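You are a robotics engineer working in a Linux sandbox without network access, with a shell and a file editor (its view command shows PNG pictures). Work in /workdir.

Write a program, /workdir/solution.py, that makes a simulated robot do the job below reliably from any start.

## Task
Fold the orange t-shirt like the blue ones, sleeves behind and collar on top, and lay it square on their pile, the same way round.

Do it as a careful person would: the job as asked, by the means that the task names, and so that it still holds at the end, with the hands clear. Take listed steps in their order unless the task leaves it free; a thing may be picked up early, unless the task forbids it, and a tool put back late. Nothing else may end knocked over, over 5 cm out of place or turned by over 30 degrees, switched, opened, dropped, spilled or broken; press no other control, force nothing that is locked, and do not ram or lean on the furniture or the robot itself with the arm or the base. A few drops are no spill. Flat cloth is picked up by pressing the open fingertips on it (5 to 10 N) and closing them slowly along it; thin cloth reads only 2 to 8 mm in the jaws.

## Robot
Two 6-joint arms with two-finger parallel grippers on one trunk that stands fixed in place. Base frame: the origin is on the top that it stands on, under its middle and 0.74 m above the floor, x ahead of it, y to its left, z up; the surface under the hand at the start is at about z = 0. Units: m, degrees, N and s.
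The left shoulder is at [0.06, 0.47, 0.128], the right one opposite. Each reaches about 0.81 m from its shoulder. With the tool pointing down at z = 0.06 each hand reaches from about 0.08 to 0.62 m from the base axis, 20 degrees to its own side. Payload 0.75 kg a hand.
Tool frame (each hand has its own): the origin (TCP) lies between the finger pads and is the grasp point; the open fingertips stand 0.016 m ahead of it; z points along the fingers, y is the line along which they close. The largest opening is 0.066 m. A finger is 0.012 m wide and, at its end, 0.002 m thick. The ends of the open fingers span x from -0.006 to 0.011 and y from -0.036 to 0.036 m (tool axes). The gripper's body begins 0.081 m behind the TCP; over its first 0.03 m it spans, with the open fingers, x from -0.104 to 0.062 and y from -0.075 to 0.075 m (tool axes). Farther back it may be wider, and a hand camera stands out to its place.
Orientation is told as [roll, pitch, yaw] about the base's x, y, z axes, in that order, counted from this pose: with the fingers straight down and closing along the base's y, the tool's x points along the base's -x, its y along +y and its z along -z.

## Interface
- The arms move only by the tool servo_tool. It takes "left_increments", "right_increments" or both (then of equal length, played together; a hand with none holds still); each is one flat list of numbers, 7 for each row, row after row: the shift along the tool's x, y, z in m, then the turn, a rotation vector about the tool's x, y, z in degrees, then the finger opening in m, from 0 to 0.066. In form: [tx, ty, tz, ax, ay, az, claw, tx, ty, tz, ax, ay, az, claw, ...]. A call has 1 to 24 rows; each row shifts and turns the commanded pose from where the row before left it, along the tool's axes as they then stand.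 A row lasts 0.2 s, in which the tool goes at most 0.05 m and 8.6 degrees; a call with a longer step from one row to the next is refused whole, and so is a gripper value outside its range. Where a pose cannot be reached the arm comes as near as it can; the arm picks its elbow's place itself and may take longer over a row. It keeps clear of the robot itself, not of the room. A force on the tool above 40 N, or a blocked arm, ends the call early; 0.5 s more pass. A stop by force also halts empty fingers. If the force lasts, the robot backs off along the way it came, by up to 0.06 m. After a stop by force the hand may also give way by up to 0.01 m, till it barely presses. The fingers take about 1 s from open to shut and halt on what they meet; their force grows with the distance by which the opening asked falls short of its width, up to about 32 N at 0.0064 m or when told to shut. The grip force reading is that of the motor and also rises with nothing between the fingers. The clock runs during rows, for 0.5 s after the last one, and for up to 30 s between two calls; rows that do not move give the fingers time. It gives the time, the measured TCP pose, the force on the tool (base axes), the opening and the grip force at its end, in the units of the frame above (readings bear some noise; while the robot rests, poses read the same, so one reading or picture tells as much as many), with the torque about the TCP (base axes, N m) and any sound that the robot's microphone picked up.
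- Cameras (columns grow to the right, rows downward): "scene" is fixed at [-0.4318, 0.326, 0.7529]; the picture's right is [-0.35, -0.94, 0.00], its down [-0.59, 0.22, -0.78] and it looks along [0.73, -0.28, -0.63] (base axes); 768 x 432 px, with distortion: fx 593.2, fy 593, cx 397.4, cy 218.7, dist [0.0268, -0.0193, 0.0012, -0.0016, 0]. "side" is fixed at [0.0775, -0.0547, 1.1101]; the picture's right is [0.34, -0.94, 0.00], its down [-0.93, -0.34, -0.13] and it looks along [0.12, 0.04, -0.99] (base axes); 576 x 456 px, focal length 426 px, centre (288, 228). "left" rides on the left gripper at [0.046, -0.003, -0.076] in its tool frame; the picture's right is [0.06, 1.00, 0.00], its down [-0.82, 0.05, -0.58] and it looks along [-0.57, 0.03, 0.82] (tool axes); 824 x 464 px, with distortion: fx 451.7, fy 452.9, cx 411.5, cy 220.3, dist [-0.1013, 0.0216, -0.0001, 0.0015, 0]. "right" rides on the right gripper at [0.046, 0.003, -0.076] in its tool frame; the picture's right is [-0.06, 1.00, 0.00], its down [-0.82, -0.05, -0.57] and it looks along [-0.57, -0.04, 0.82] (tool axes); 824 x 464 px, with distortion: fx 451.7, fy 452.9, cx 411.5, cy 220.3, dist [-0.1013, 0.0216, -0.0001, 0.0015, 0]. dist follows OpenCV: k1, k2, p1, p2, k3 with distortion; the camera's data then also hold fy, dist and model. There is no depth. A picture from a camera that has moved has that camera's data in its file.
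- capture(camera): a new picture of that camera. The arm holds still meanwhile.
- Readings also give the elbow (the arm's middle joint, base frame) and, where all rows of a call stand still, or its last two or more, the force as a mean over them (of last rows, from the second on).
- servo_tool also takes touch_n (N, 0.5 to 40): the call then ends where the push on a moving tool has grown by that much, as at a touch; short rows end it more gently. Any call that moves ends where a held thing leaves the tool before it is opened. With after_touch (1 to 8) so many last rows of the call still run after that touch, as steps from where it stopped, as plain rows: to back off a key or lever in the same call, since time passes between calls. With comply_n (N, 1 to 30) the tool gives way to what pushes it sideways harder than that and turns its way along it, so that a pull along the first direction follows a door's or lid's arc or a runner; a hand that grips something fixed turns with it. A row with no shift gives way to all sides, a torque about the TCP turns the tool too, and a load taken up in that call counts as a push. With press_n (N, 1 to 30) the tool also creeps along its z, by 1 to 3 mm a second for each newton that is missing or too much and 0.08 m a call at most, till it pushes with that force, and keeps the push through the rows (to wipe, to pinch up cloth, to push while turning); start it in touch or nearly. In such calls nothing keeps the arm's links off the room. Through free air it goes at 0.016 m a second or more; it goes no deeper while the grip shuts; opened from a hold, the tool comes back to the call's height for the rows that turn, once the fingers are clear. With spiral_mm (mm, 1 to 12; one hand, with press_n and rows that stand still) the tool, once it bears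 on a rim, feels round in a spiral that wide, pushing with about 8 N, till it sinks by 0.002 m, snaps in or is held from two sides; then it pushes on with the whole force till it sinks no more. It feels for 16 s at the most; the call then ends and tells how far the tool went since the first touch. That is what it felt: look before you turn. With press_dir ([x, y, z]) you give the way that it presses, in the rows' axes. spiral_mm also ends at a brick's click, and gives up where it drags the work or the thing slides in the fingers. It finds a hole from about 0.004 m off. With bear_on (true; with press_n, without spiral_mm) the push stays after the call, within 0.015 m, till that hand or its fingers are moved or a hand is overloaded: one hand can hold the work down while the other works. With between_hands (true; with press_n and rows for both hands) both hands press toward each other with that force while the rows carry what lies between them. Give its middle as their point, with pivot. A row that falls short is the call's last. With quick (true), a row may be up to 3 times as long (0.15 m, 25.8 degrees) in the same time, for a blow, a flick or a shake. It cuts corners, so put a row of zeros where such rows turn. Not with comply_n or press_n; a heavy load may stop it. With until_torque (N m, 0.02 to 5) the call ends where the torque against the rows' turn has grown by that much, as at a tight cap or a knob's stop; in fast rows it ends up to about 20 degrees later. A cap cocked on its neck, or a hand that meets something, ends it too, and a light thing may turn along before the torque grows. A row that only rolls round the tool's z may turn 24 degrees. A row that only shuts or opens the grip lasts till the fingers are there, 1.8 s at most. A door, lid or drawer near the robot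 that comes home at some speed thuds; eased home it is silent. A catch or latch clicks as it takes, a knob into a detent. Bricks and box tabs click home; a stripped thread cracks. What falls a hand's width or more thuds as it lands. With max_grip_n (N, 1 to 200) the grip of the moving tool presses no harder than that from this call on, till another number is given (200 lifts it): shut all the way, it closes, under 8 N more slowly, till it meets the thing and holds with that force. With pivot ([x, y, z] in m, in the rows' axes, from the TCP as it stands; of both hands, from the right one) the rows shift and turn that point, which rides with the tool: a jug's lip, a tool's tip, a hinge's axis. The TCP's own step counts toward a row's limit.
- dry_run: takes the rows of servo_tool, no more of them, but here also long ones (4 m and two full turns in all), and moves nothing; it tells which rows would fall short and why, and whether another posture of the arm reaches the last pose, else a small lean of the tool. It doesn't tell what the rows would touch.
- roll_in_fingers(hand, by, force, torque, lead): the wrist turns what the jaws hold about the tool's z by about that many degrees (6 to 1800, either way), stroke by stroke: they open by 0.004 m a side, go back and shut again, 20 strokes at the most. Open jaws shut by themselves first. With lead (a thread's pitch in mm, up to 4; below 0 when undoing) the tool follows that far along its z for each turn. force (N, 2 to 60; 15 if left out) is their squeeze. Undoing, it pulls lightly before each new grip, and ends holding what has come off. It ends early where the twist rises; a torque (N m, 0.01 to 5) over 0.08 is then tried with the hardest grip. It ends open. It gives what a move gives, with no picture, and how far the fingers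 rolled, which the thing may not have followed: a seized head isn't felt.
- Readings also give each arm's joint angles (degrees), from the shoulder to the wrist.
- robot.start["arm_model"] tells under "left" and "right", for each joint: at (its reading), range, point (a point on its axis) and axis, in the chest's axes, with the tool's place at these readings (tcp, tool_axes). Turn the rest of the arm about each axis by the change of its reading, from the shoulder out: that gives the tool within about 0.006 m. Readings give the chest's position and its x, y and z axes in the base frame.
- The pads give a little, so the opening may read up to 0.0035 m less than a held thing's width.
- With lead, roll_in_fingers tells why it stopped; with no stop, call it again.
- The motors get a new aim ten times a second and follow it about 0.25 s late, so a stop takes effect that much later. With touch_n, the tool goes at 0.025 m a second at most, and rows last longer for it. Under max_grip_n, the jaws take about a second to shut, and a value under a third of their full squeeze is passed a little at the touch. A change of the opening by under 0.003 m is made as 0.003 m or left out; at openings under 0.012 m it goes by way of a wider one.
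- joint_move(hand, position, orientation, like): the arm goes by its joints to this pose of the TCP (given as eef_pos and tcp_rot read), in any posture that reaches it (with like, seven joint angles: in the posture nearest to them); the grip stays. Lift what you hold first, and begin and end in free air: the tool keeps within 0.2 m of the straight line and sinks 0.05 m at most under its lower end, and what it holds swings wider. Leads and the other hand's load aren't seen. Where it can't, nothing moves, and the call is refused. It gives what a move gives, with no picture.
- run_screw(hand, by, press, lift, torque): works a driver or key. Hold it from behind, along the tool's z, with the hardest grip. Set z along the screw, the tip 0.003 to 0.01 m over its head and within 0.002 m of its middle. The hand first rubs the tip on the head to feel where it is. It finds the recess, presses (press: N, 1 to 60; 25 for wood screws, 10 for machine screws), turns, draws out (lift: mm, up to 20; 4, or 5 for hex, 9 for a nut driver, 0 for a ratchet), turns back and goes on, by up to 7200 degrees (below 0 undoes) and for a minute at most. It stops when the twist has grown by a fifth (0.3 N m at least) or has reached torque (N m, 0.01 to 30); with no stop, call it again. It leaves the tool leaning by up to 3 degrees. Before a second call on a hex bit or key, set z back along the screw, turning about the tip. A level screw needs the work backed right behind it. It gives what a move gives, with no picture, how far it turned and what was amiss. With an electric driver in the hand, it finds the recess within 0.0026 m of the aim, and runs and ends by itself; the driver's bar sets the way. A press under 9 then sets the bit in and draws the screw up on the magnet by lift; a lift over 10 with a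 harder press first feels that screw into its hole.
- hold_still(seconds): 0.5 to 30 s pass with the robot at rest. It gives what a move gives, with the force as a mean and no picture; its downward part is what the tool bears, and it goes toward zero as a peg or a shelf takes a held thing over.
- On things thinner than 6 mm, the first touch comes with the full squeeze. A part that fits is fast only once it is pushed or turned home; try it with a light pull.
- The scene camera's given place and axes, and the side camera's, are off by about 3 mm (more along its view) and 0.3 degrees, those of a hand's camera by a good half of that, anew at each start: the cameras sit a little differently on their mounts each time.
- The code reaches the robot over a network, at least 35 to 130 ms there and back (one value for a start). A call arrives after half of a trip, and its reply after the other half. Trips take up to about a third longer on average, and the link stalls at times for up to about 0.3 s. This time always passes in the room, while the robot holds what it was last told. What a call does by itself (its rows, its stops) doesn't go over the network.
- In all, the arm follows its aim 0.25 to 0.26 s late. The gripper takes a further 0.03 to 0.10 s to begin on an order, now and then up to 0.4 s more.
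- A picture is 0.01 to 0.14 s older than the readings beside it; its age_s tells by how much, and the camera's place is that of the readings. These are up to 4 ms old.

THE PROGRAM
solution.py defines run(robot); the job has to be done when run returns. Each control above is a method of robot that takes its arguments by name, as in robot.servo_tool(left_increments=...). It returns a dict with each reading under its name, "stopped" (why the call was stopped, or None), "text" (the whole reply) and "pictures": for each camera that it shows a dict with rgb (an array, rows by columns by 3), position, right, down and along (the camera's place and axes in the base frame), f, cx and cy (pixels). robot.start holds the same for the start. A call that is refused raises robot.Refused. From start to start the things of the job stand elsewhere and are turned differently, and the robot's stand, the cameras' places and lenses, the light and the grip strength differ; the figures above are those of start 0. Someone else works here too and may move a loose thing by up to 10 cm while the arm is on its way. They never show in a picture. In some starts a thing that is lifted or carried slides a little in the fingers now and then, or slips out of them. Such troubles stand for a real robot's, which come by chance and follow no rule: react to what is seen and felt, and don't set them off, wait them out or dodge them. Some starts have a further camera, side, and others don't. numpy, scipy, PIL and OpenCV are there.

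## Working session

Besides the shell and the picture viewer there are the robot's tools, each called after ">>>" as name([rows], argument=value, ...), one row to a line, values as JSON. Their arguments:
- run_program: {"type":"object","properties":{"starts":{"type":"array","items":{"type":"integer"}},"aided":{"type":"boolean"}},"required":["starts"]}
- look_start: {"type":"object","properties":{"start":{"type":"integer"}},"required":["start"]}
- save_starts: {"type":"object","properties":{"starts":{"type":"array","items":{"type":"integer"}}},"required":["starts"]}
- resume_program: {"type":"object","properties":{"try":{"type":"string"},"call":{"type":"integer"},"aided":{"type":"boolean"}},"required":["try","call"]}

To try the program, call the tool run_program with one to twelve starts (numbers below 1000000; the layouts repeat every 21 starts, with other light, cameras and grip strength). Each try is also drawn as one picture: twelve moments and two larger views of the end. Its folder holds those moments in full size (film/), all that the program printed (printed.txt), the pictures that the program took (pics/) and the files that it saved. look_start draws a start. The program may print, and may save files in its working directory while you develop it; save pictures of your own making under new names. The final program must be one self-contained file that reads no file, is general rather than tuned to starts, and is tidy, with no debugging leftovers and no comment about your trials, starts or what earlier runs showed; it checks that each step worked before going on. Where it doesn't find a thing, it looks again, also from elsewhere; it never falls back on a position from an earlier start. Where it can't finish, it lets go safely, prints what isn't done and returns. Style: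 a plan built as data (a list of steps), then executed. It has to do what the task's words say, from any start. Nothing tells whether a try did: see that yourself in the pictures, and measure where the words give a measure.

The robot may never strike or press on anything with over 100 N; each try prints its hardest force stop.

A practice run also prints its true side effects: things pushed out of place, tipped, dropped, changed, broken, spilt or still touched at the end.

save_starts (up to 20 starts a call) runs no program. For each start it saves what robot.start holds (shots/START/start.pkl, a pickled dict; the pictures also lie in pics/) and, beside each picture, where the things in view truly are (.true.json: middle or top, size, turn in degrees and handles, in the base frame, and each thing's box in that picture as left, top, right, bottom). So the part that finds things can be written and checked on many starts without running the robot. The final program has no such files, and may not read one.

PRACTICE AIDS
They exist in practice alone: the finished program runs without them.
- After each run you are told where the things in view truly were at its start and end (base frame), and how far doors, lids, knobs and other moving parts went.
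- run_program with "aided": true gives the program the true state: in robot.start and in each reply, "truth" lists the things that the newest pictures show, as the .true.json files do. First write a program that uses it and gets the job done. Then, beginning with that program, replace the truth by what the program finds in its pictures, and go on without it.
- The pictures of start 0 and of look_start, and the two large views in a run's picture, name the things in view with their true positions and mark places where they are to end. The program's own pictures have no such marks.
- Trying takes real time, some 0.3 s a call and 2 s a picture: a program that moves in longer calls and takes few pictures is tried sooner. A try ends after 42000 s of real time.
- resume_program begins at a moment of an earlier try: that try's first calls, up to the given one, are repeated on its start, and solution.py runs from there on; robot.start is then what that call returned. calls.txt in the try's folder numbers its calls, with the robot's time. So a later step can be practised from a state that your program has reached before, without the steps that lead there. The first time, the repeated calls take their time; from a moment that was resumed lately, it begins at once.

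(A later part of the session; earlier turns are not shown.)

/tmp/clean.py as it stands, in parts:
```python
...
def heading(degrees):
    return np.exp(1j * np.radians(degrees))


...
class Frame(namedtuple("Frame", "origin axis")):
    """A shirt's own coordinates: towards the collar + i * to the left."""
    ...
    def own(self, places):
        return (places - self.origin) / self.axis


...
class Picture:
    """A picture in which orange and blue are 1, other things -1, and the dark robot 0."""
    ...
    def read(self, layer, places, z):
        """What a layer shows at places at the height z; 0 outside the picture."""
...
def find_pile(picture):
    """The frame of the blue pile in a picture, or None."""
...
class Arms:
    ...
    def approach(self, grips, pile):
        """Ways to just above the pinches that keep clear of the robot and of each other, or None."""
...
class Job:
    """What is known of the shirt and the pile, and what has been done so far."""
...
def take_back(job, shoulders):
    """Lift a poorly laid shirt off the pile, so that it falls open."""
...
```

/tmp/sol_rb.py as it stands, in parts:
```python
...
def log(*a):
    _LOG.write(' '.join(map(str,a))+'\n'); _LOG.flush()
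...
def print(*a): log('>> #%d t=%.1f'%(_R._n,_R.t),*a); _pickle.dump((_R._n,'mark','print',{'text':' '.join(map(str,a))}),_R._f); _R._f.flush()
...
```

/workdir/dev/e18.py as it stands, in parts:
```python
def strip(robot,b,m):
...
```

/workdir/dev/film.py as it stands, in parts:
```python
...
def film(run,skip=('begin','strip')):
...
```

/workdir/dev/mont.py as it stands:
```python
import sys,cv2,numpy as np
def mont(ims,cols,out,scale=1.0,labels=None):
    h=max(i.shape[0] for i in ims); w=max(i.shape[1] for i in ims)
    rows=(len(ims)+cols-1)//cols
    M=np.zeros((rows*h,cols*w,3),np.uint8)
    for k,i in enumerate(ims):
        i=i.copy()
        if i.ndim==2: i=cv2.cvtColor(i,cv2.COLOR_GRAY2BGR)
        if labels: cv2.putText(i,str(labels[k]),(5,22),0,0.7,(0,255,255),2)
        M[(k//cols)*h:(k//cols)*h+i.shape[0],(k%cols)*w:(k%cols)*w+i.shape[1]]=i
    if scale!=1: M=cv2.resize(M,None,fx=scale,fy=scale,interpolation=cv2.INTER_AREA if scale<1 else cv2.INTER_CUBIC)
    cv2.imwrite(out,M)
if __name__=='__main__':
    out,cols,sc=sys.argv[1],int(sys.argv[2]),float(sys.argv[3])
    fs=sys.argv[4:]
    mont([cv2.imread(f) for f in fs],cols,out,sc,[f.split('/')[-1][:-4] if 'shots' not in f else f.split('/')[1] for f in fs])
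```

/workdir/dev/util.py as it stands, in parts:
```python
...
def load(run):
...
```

>>> run_program(starts=[8400,8401,8402,8403,8404,8405,8406,8407,8408,8409,8410,8411])

```text
start 8400: the program ran to its end; ended at 1306 s after 829 calls; force stops 0; side effects: none; picture: runs/083_start8400/film.png
truly, at the start (base frame, m): orange t-shirt middle [0.158, 0.187, 0.028], its own corners (two of the hem, then the upper outer ends) [[0.125, 0.147, 0.002], [0.131, 0.208, 0.002], [0.089, 0.219, 0.01], [0.189, 0.125, 0.001]], the middle of its top edge [0.211, 0.22, 0.016], 20% lying open; folded blue t-shirt middle [0.259, -0.218, 0.031], turned -107.0 degrees; folded blue t-shirt middle [0.258, -0.214, 0.01], turned -109.0 degrees
truly, at the end (base frame, m): orange t-shirt middle [0.231, -0.217, 0.053], its own corners (two of the hem, then the upper outer ends) [[0.339, -0.189, 0.043], [0.305, -0.247, 0.043], [0.277, -0.185, 0.043], [0.245, -0.236, 0.053]], the middle of its top edge [0.341, -0.252, 0.043], 30% lying open; shallow washing basket middle [0.48, 0.65, 0.03], turned -90.0 degrees; folded blue t-shirt middle [0.26, -0.218, 0.031], turned -107.0 degrees; folded blue t-shirt middle [0.258, -0.214, 0.01], turned -109.0 degrees
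draw the shirt out
open it by its ends
open it by hem and sleeve
lay it across by a shoulder
spread it face up
spread it face up
fold the hem behind
lay it on the pile with the sleeves behind
  the shirt differs from the pile in size, is not smooth
take it back off the pile
  a place was out of reach
draw the shirt out
open it by its ends
draw the shirt out
open it by its ends
lay it across by a shoulder
spread it face up
fold the hem behind
lay it on the pile with the sleeves behind
  the shirt is not smooth
take it back off the pile
  a place was out of reach
draw the shirt out
open it by its ends
draw the shirt out
draw the shirt out
open it by its ends
lay it across by a shoulder
  the left hand holds no cloth
lay it across by a shoulder
spread it face up
spread it face up
fold the hem behind
lay it on the pile with the sleeves behind
  the shirt differs from the pile in size, sticks out
take it back off the pile
  a place was out of reach
open it by its ends
lay it across by a shoulder
turn it over
lay it across by a shoulder
draw the shirt out
draw the shirt out
open it by its ends
lay it across by a shoulder
turn it over
spread it face up
spread it face up
spread it face up
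fold the hem behind
lay it on the pile with the sleeves behind
The shirt lies folded on the pile.

start 8401: the program ran to its end; ended at 1428 s after 934 calls; force stops 0; side effects: none; picture: runs/083_start8401/film.png
truly, at the start (base frame, m): orange t-shirt middle [0.12, 0.149, 0.028], its own corners (two of the hem, then the upper outer ends) [[0.072, 0.13, 0.002], [0.106, 0.181, 0.002], [0.073, 0.21, 0.01], [0.118, 0.08, 0.001]], the middle of its top edge [0.182, 0.154, 0.016], 20% lying open; shallow washing basket middle [0.43, 0.6, 0.03], turned -90.0 degrees; folded blue t-shirt middle [0.073, -0.228, 0.031], turned -75.0 degrees; folded blue t-shirt middle [0.072, -0.219, 0.01], turned -78.0 degrees
truly, at the end (base frame, m): orange t-shirt middle [0.074, -0.225, 0.054], its own corners (two of the hem, then the upper outer ends) [[0.151, -0.128, 0.041], [0.138, -0.188, 0.049], [0.121, -0.203, 0.042], [0.091, -0.235, 0.057]], the middle of its top edge [0.189, -0.215, 0.04], 28% lying open; shallow washing basket middle [0.43, 0.6, 0.03], turned -90.0 degrees
draw the shirt out
draw the shirt out
open it by its ends
  the place to pinch is out of reach
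draw the shirt out
open it by its ends
draw the shirt out
open it by its ends
lay it across by a shoulder
lay it across by a shoulder
open it by hem and sleeve
draw the shirt out
open it by its ends
open it by hem and sleeve
draw the shirt out
open it by its ends
lay it across by a shoulder
spread it face up
spread it face up
fold the hem behind
lay it on the pile with the sleeves behind
  stopped in row 5 (right hand): the held thing left the tool; the commanded pose is now the measured one
draw the shirt out
draw the shirt out
draw the shirt out
draw the shirt out
open it by its ends
draw the shirt out
open it by its ends
lay it across by a shoulder
lay it across by a shoulder
draw the shirt out
open it by its ends
draw the shirt out
open it by its ends
draw the shirt out
open it by its ends
draw the shirt out
draw the shirt out
open it by its ends
lay it across by a shoulder
spread it face up
spread it face up
fold the hem behind
lay it on the pile with the sleeves behind
The shirt lies folded on the pile.

start 8402: the program ran to its end; ended at 796 s after 526 calls; force stops 0; side effects: none; picture: runs/083_start8402/film.png
truly, at the start (base frame, m): orange t-shirt middle [0.147, 0.06, 0.028], its own corners (two of the hem, then the upper outer ends) [[0.117, 0.018, 0.002], [0.117, 0.08, 0.002], [0.075, 0.087, 0.01], [0.182, 0.001, 0.001]], the middle of its top edge [0.196, 0.098, 0.015], 20% lying open; folded blue t-shirt middle [0.207, -0.188, 0.031], turned -96.0 degrees; shallow washing basket middle [0.43, 0.6, 0.03], turned -90.0 degrees; folded blue t-shirt middle [0.206, -0.19, 0.01], turned -99.0 degrees
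truly, at the end (base frame, m): orange t-shirt middle [0.178, -0.189, 0.052], its own corners (two of the hem, then the upper outer ends) [[0.237, -0.175, 0.046], [0.246, -0.223, 0.044], [0.214, -0.161, 0.043], [0.181, -0.224, 0.053]], the middle of its top edge [0.298, -0.211, 0.043], 30% lying open; shallow washing basket middle [0.43, 0.6, 0.03], turned -90.0 degrees
draw the shirt out
open it by its ends
open it by hem and sleeve
lay it across by a shoulder
spread it face up
fold the hem behind
lay it on the pile with the sleeves behind
  the shirt has an edge off the pile's, sticks out, has its collar off the middle
take it back off the pile
spread it face up
spread it face up
spread it face up
fold the hem behind
lay it on the pile with the sleeves behind
  the shirt is not smooth
take it back off the pile
spread it face up
spread it face up
open it by hem and sleeve
draw the shirt out
open it by its ends
lay it across by a shoulder
draw the shirt out
open it by its ends
lay it across by a shoulder
turn it over
spread it face up
spread it face up
fold the hem behind
lay it on the pile with the sleeves behind
The shirt lies folded on the pile.

start 8403: the program ran to its end; ended at 263 s after 175 calls; force stops 0; side effects: none; picture: runs/083_start8403/film.png
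truly, at the start (base frame, m): orange t-shirt middle [0.219, 0.025, 0.028], its own corners (two of the hem, then the upper outer ends) [[0.181, -0.01, 0.002], [0.194, 0.05, 0.002], [0.154, 0.066, 0.01], [0.242, -0.04, 0.001]], the middle of its top edge [0.275, 0.052, 0.016], 20% lying open; folded blue t-shirt middle [0.233, -0.251, 0.031], turned -104.0 degrees; folded blue t-shirt middle [0.231, -0.249, 0.01], turned -107.0 degrees; shallow washing basket middle [0.48, 0.55, 0.03], turned -90.0 degrees
truly, at the end (base frame, m): orange t-shirt middle [0.222, -0.242, 0.056], its own corners (two of the hem, then the upper outer ends) [[0.319, -0.219, 0.043], [0.286, -0.274, 0.047], [0.254, -0.226, 0.043], [0.229, -0.274, 0.054]], the middle of its top edge [0.324, -0.273, 0.043], 29% lying open; shallow washing basket middle [0.48, 0.55, 0.03], turned -90.0 degrees; folded blue t-shirt middle [0.233, -0.251, 0.031], turned -104.0 degrees; folded blue t-shirt middle [0.231, -0.249, 0.01], turned -107.0 degrees
draw the shirt out
open it by its ends
open it by hem and sleeve
lay it across by a shoulder
spread it face up
spread it face up
fold the hem behind
lay it on the pile with the sleeves behind
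The shirt lies folded on the pile.

start 8404: the program ran to its end; ended at 1430 s after 904 calls; force stops 0; side effects: none; picture: runs/083_start8404/film.png
truly, at the start (base frame, m): orange t-shirt middle [0.069, 0.162, 0.028], its own corners (two of the hem, then the upper outer ends) [[0.037, 0.122, 0.002], [0.041, 0.184, 0.002], [-0.001, 0.193, 0.01], [0.102, 0.102, 0.001]], the middle of its top edge [0.121, 0.197, 0.015], 20% lying open; folded blue t-shirt middle [0.099, -0.216, 0.031], turned -107.0 degrees; folded blue t-shirt middle [0.097, -0.212, 0.01], turned -109.0 degrees
truly, at the end (base frame, m): orange t-shirt middle [0.096, -0.222, 0.052], its own corners (two of the hem, then the upper outer ends) [[0.173, -0.224, 0.043], [0.159, -0.277, 0.043], [0.126, -0.222, 0.043], [0.096, -0.248, 0.051]], the middle of its top edge [0.212, -0.249, 0.042], 31% lying open; shallow washing basket middle [0.43, 0.65, 0.03], turned -90.0 degrees
draw the shirt out
open it by its ends
open it by hem and sleeve
lay it across by a shoulder
spread it face up
spread it face up
fold the hem behind
lay it on the pile with the sleeves behind
  the shirt is not smooth
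take it back off the pile
  stopped in row 1 (right hand): the held thing left the tool; the commanded pose is now the measured one
draw the shirt out
draw the shirt out
open it by its ends
draw the shirt out
open it by its ends
open it by hem and sleeve
draw the shirt out
open it by its ends
lay it across by a shoulder
turn it over
spread it face up
spread it face up
fold the hem behind
lay it on the pile with the sleeves behind
  the shirt has an edge off the pile's, is not smooth
take it back off the pile
spread it face up
spread it face up
spread it face up
spread it face up
spread it face up
fold the hem behind
lay it on the pile with the sleeves behind
  the shirt is not smooth
take it back off the pile
spread it face up
fold the hem behind
lay it on the pile with the sleeves behind
  the shirt is not smooth
take it back off the pile
  a place was out of reach
draw the shirt out
open it by its ends
draw the shirt out
open it by its ends
draw the shirt out
open it by its ends
lay it across by a shoulder
spread it face up
spread it face up
fold the hem behind
lay it on the pile with the sleeves behind
Not done: the shirt differs from the pile in size, is not smooth.

start 8405: the program ran to its end; ended at 1877 s after 1213 calls; force stops 0; side effects: none; picture: runs/083_start8405/film.png
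truly, at the start (base frame, m): orange t-shirt middle [0.237, 0.173, 0.028], its own corners (two of the hem, then the upper outer ends) [[0.193, 0.146, 0.002], [0.218, 0.202, 0.002], [0.182, 0.226, 0.01], [0.246, 0.104, 0.001]], the middle of its top edge [0.298, 0.187, 0.016], 20% lying open; folded blue t-shirt middle [0.24, -0.265, 0.031], turned -90.0 degrees; folded blue t-shirt middle [0.239, -0.263, 0.01], turned -92.0 degrees; shallow washing basket middle [0.48, 0.65, 0.03], turned -90.0 degrees
truly, at the end (base frame, m): orange t-shirt middle [0.23, -0.263, 0.058], its own corners (two of the hem, then the upper outer ends) [[0.318, -0.232, 0.043], [0.318, -0.271, 0.043], [0.249, -0.211, 0.043], [0.267, -0.28, 0.057]], the middle of its top edge [0.333, -0.286, 0.053], 27% lying open; shallow washing basket middle [0.48, 0.65, 0.03], turned -90.0 degrees; folded blue t-shirt middle [0.242, -0.265, 0.031], turned -89.0 degrees; folded blue t-shirt middle [0.239, -0.262, 0.01], turned -92.0 degrees
draw the shirt out
draw the shirt out
open it by its ends
  the place to pinch is out of reach
draw the shirt out
open it by its ends
draw the shirt out
open it by its ends
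lay it across by a shoulder
turn it over
spread it face up
spread it face up
fold the hem behind
lay it on the pile with the sleeves behind
  the shirt is not smooth
take it back off the pile
spread it face up
fold the hem behind
lay it on the pile with the sleeves behind
  the shirt is not smooth
take it back off the pile
spread it face up
draw the shirt out
open it by its ends
open it by hem and sleeve
lay it across by a shoulder
spread it face up
spread it face up
fold the hem behind
lay it on the pile with the sleeves behind
  the shirt has an edge off the pile's, is not smooth
take it back off the pile
spread it face up
fold the hem behind
lay it on the pile with the sleeves behind
  the shirt is not smooth
take it back off the pile
spread it face up
fold the hem behind
lay it on the pile with the sleeves behind
  the shirt is not smooth
take it back off the pile
spread it face up
fold the hem behind
lay it on the pile with the sleeves behind
  the shirt is not smooth
take it back off the pile
spread it face up
fold the hem behind
lay it on the pile with the sleeves behind
  the shirt is not smooth
take it back off the pile
spread it face up
fold the hem behind
lay it on the pile with the sleeves behind
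  the shirt is not smooth
take it back off the pile
spread it face up
draw the shirt out
open it by its ends
lay it across by a shoulder
turn it over
spread it face up
spread it face up
spread it face up
  stopped in row 4 (right hand): the held thing left the tool; the commanded pose is now the measured one
open it by its ends
draw the shirt out
draw the shirt out
draw the shirt out
open it by its ends
lay it across by a shoulder
spread it face up
spread it face up
fold the hem behind
lay it on the pile with the sleeves behind
Not done: the shirt is not smooth.

start 8406: the program ran to its end; ended at 187 s after 126 calls; force stops 0; side effects: none; picture: runs/083_start8406/film.png
truly, at the start (base frame, m): orange t-shirt middle [0.232, 0.161, 0.028], its own corners (two of the hem, then the upper outer ends) [[0.19, 0.131, 0.002], [0.21, 0.189, 0.002], [0.171, 0.209, 0.01], [0.247, 0.094, 0.001]], the middle of its top edge [0.291, 0.182, 0.016], 20% lying open; shallow washing basket middle [0.48, 0.6, 0.03], turned -90.0 degrees; folded blue t-shirt middle [0.156, -0.177, 0.031], turned -97.0 degrees; folded blue t-shirt middle [0.154, -0.179, 0.01], turned -99.0 degrees
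truly, at the end (base frame, m): orange t-shirt middle [0.149, -0.167, 0.054], its own corners (two of the hem, then the upper outer ends) [[0.235, -0.154, 0.043], [0.24, -0.183, 0.049], [0.181, -0.12, 0.042], [0.159, -0.206, 0.051]], the middle of its top edge [0.261, -0.192, 0.043], 28% lying open; shallow washing basket middle [0.48, 0.6, 0.03], turned -90.0 degrees
draw the shirt out
open it by its ends
lay it across by a shoulder
spread it face up
fold the hem behind
lay it on the pile with the sleeves behind
The shirt lies folded on the pile.

start 8407: the program ran to its end; ended at 706 s after 462 calls; force stops 0; side effects: none; picture: runs/083_start8407/film.png
truly, at the start (base frame, m): orange t-shirt middle [0.158, 0.177, 0.028], its own corners (two of the hem, then the upper outer ends) [[0.121, 0.141, 0.002], [0.133, 0.201, 0.002], [0.092, 0.215, 0.01], [0.183, 0.112, 0.001]], the middle of its top edge [0.214, 0.205, 0.015], 20% lying open; shallow washing basket middle [0.48, 0.65, 0.03], turned -90.0 degrees; folded blue t-shirt middle [0.24, -0.138, 0.031], turned -64.0 degrees; folded blue t-shirt middle [0.237, -0.138, 0.01], turned -66.0 degrees
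truly, at the end (base frame, m): orange t-shirt middle [0.213, -0.166, 0.056], its own corners (two of the hem, then the upper outer ends) [[0.295, -0.102, 0.043], [0.281, -0.147, 0.045], [0.2, -0.106, 0.043], [0.255, -0.185, 0.051]], the middle of its top edge [0.315, -0.119, 0.049], 26% lying open; shallow washing basket middle [0.48, 0.65, 0.03], turned -90.0 degrees
draw the shirt out
open it by its ends
lay it across by a shoulder
spread it face up
fold the hem behind
lay it on the pile with the sleeves behind
  the shirt is not smooth
take it back off the pile
spread it face up
draw the shirt out
draw the shirt out
open it by its ends
lay it across by a shoulder
draw the shirt out
open it by its ends
lay it across by a shoulder
turn it over
lay it across by a shoulder
turn it over
spread it face up
  the place to pinch is out of reach
open it by hem and sleeve
draw the shirt out
open it by its ends
lay it across by a shoulder
spread it face up
fold the hem behind
lay it on the pile with the sleeves behind
The shirt lies folded on the pile.

start 8408: the program ran to its end; ended at 1901 s after 1261 calls; force stops 0; side effects: none; picture: runs/083_start8408/film.png
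truly, at the start (base frame, m): orange t-shirt middle [0.148, 0.184, 0.028], its own corners (two of the hem, then the upper outer ends) [[0.115, 0.145, 0.002], [0.121, 0.206, 0.002], [0.079, 0.217, 0.01], [0.178, 0.121, 0.001]], the middle of its top edge [0.201, 0.217, 0.016], 20% lying open; folded blue t-shirt middle [0.199, -0.216, 0.031], turned -62.0 degrees; folded blue t-shirt middle [0.196, -0.217, 0.01], turned -65.0 degrees; shallow washing basket middle [0.48, 0.65, 0.03], turned -90.0 degrees
truly, at the end (base frame, m): orange t-shirt middle [0.187, -0.223, 0.054], its own corners (two of the hem, then the upper outer ends) [[0.227, -0.17, 0.051], [0.26, -0.216, 0.052], [0.235, -0.177, 0.044], [0.211, -0.262, 0.063]], the middle of its top edge [0.3, -0.162, 0.043], 30% lying open; shallow washing basket middle [0.48, 0.65, 0.03], turned -90.0 degrees; folded blue t-shirt middle [0.2, -0.215, 0.031], turned -62.0 degrees
draw the shirt out
open it by its ends
lay it across by a shoulder
lay it across by a shoulder
draw the shirt out
open it by its ends
open it by hem and sleeve
lay it across by a shoulder
spread it face up
spread it face up
fold the hem behind
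lay it on the pile with the sleeves behind
  stopped in row 4 (right hand): the held thing left the tool; the commanded pose is now the measured one
draw the shirt out
open it by its ends
draw the shirt out
open it by its ends
lay it across by a shoulder
spread it face up
spread it face up
fold the hem behind
lay it on the pile with the sleeves behind
  the shirt has an edge off the pile's, sticks out, has its collar off the middle, is not smooth
take it back off the pile
  the left hand holds no cloth
draw the shirt out
draw the shirt out
open it by its ends
open it by hem and sleeve
  stopped in row 1 (left hand): the held thing left the tool; the commanded pose is now the measured one
open it by hem and sleeve
draw the shirt out
open it by its ends
draw the shirt out
open it by its ends
lay it across by a shoulder
  stopped in row 7 (left hand): the held thing left the tool; the commanded pose is now the measured one
draw the shirt out
open it by its ends
lay it across by a shoulder
lay it across by a shoulder
draw the shirt out
open it by its ends
draw the shirt out
draw the shirt out
draw the shirt out
open it by its ends
draw the shirt out
draw the shirt out
draw the shirt out
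open it by its ends
lay it across by a shoulder
open it by hem and sleeve
lay it across by a shoulder
draw the shirt out
open it by its ends
lay it across by a shoulder
spread it face up
spread it face up
spread it face up
spread it face up
spread it face up
open it by hem and sleeve
lay it across by a shoulder
draw the shirt out
open it by its ends
lay it across by a shoulder
spread it face up
fold the hem behind
lay it on the pile with the sleeves behind
The shirt lies folded on the pile.

start 8409: the program ran to its end; ended at 432 s after 303 calls; force stops 0; side effects: none; picture: runs/083_start8409/film.png
truly, at the start (base frame, m): orange t-shirt middle [0.23, 0.156, 0.028], its own corners (two of the hem, then the upper outer ends) [[0.181, 0.14, 0.002], [0.218, 0.189, 0.002], [0.187, 0.22, 0.01], [0.224, 0.088, 0.001]], the middle of its top edge [0.292, 0.158, 0.016], 20% lying open; shallow washing basket middle [0.48, 0.65, 0.03], turned -90.0 degrees; folded blue t-shirt middle [0.192, -0.201, 0.031], turned -108.0 degrees; folded blue t-shirt middle [0.19, -0.196, 0.01], turned -111.0 degrees
truly, at the end (base frame, m): orange t-shirt middle [0.185, -0.182, 0.054], its own corners (two of the hem, then the upper outer ends) [[0.263, -0.161, 0.057], [0.259, -0.208, 0.051], [0.227, -0.136, 0.043], [0.206, -0.216, 0.062]], the middle of its top edge [0.29, -0.239, 0.043], 29% lying open; shallow washing basket middle [0.48, 0.65, 0.03], turned -90.0 degrees; folded blue t-shirt middle [0.192, -0.201, 0.031], turned -108.0 degrees
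draw the shirt out
draw the shirt out
draw the shirt out
open it by its ends
lay it across by a shoulder
draw the shirt out
open it by its ends
lay it across by a shoulder
turn it over
spread it face up
spread it face up
spread it face up
spread it face up
spread it face up
fold the hem behind
lay it on the pile with the sleeves behind
The shirt lies folded on the pile.

start 8410: the program ran to its end; ended at 230 s after 154 calls; force stops 0; side effects: none; picture: runs/083_start8410/film.png
truly, at the start (base frame, m): orange t-shirt middle [0.168, 0.085, 0.028], its own corners (two of the hem, then the upper outer ends) [[0.119, 0.069, 0.002], [0.156, 0.118, 0.002], [0.126, 0.149, 0.01], [0.161, 0.016, 0.001]], the middle of its top edge [0.23, 0.085, 0.016], 20% lying open; folded blue t-shirt middle [0.252, -0.206, 0.031], turned -89.0 degrees; folded blue t-shirt middle [0.251, -0.203, 0.01], turned -92.0 degrees; shallow washing basket middle [0.48, 0.6, 0.03], turned -90.0 degrees
truly, at the end (base frame, m): orange t-shirt middle [0.238, -0.217, 0.055], its own corners (two of the hem, then the upper outer ends) [[0.309, -0.194, 0.054], [0.313, -0.239, 0.048], [0.281, -0.17, 0.043], [0.268, -0.239, 0.051]], the middle of its top edge [0.356, -0.214, 0.043], 29% lying open; shallow washing basket middle [0.48, 0.6, 0.03], turned -90.0 degrees; folded blue t-shirt middle [0.252, -0.206, 0.031], turned -89.0 degrees; folded blue t-shirt middle [0.251, -0.203, 0.01], turned -92.0 degrees
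draw the shirt out
open it by its ends
open it by hem and sleeve
lay it across by a shoulder
spread it face up
fold the hem behind
lay it on the pile with the sleeves behind
The shirt lies folded on the pile.

start 8411: the program ran to its end; ended at 920 s after 618 calls; force stops 1, the hardest at 40 N; side effects: none; picture: runs/083_start8411/film.png
truly, at the start (base frame, m): orange t-shirt middle [0.162, 0.073, 0.028], its own corners (two of the hem, then the upper outer ends) [[0.139, 0.027, 0.002], [0.13, 0.087, 0.002], [0.087, 0.087, 0.01], [0.207, 0.02, 0.001]], the middle of its top edge [0.205, 0.118, 0.015], 20% lying open; folded blue t-shirt middle [0.254, -0.226, 0.031], turned -115.0 degrees; folded blue t-shirt middle [0.252, -0.218, 0.01], turned -118.0 degrees
truly, at the end (base frame, m): orange t-shirt middle [0.24, -0.212, 0.056], its own corners (two of the hem, then the upper outer ends) [[0.314, -0.219, 0.058], [0.259, -0.261, 0.047], [0.276, -0.207, 0.049], [0.253, -0.239, 0.055]], the middle of its top edge [0.339, -0.272, 0.043], 30% lying open; shallow washing basket middle [0.48, 0.55, 0.03], turned -90.0 degrees; folded blue t-shirt middle [0.254, -0.226, 0.031], turned -115.0 degrees; folded blue t-shirt middle [0.252, -0.218, 0.01], turned -118.0 degrees
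draw the shirt out
draw the shirt out
open it by its ends
draw the shirt out
open it by its ends
lay it across by a shoulder
open it by hem and sleeve
lay it across by a shoulder
draw the shirt out
open it by its ends
lay it across by a shoulder
turn it over
spread it face up
spread it face up
spread it face up
spread it face up
spread it face up
open it by hem and sleeve
lay it across by a shoulder
draw the shirt out
draw the shirt out
open it by its ends
draw the shirt out
open it by its ends
lay it across by a shoulder
spread it face up
fold the hem behind
lay it on the pile with the sleeves behind
  stopped in row 2 (left hand): the force on the tool passed its limit at 40 N (the readings are from after the stop); the commanded pose is now the measured one
lay it on the pile with the sleeves behind
The shirt lies folded on the pile.
```

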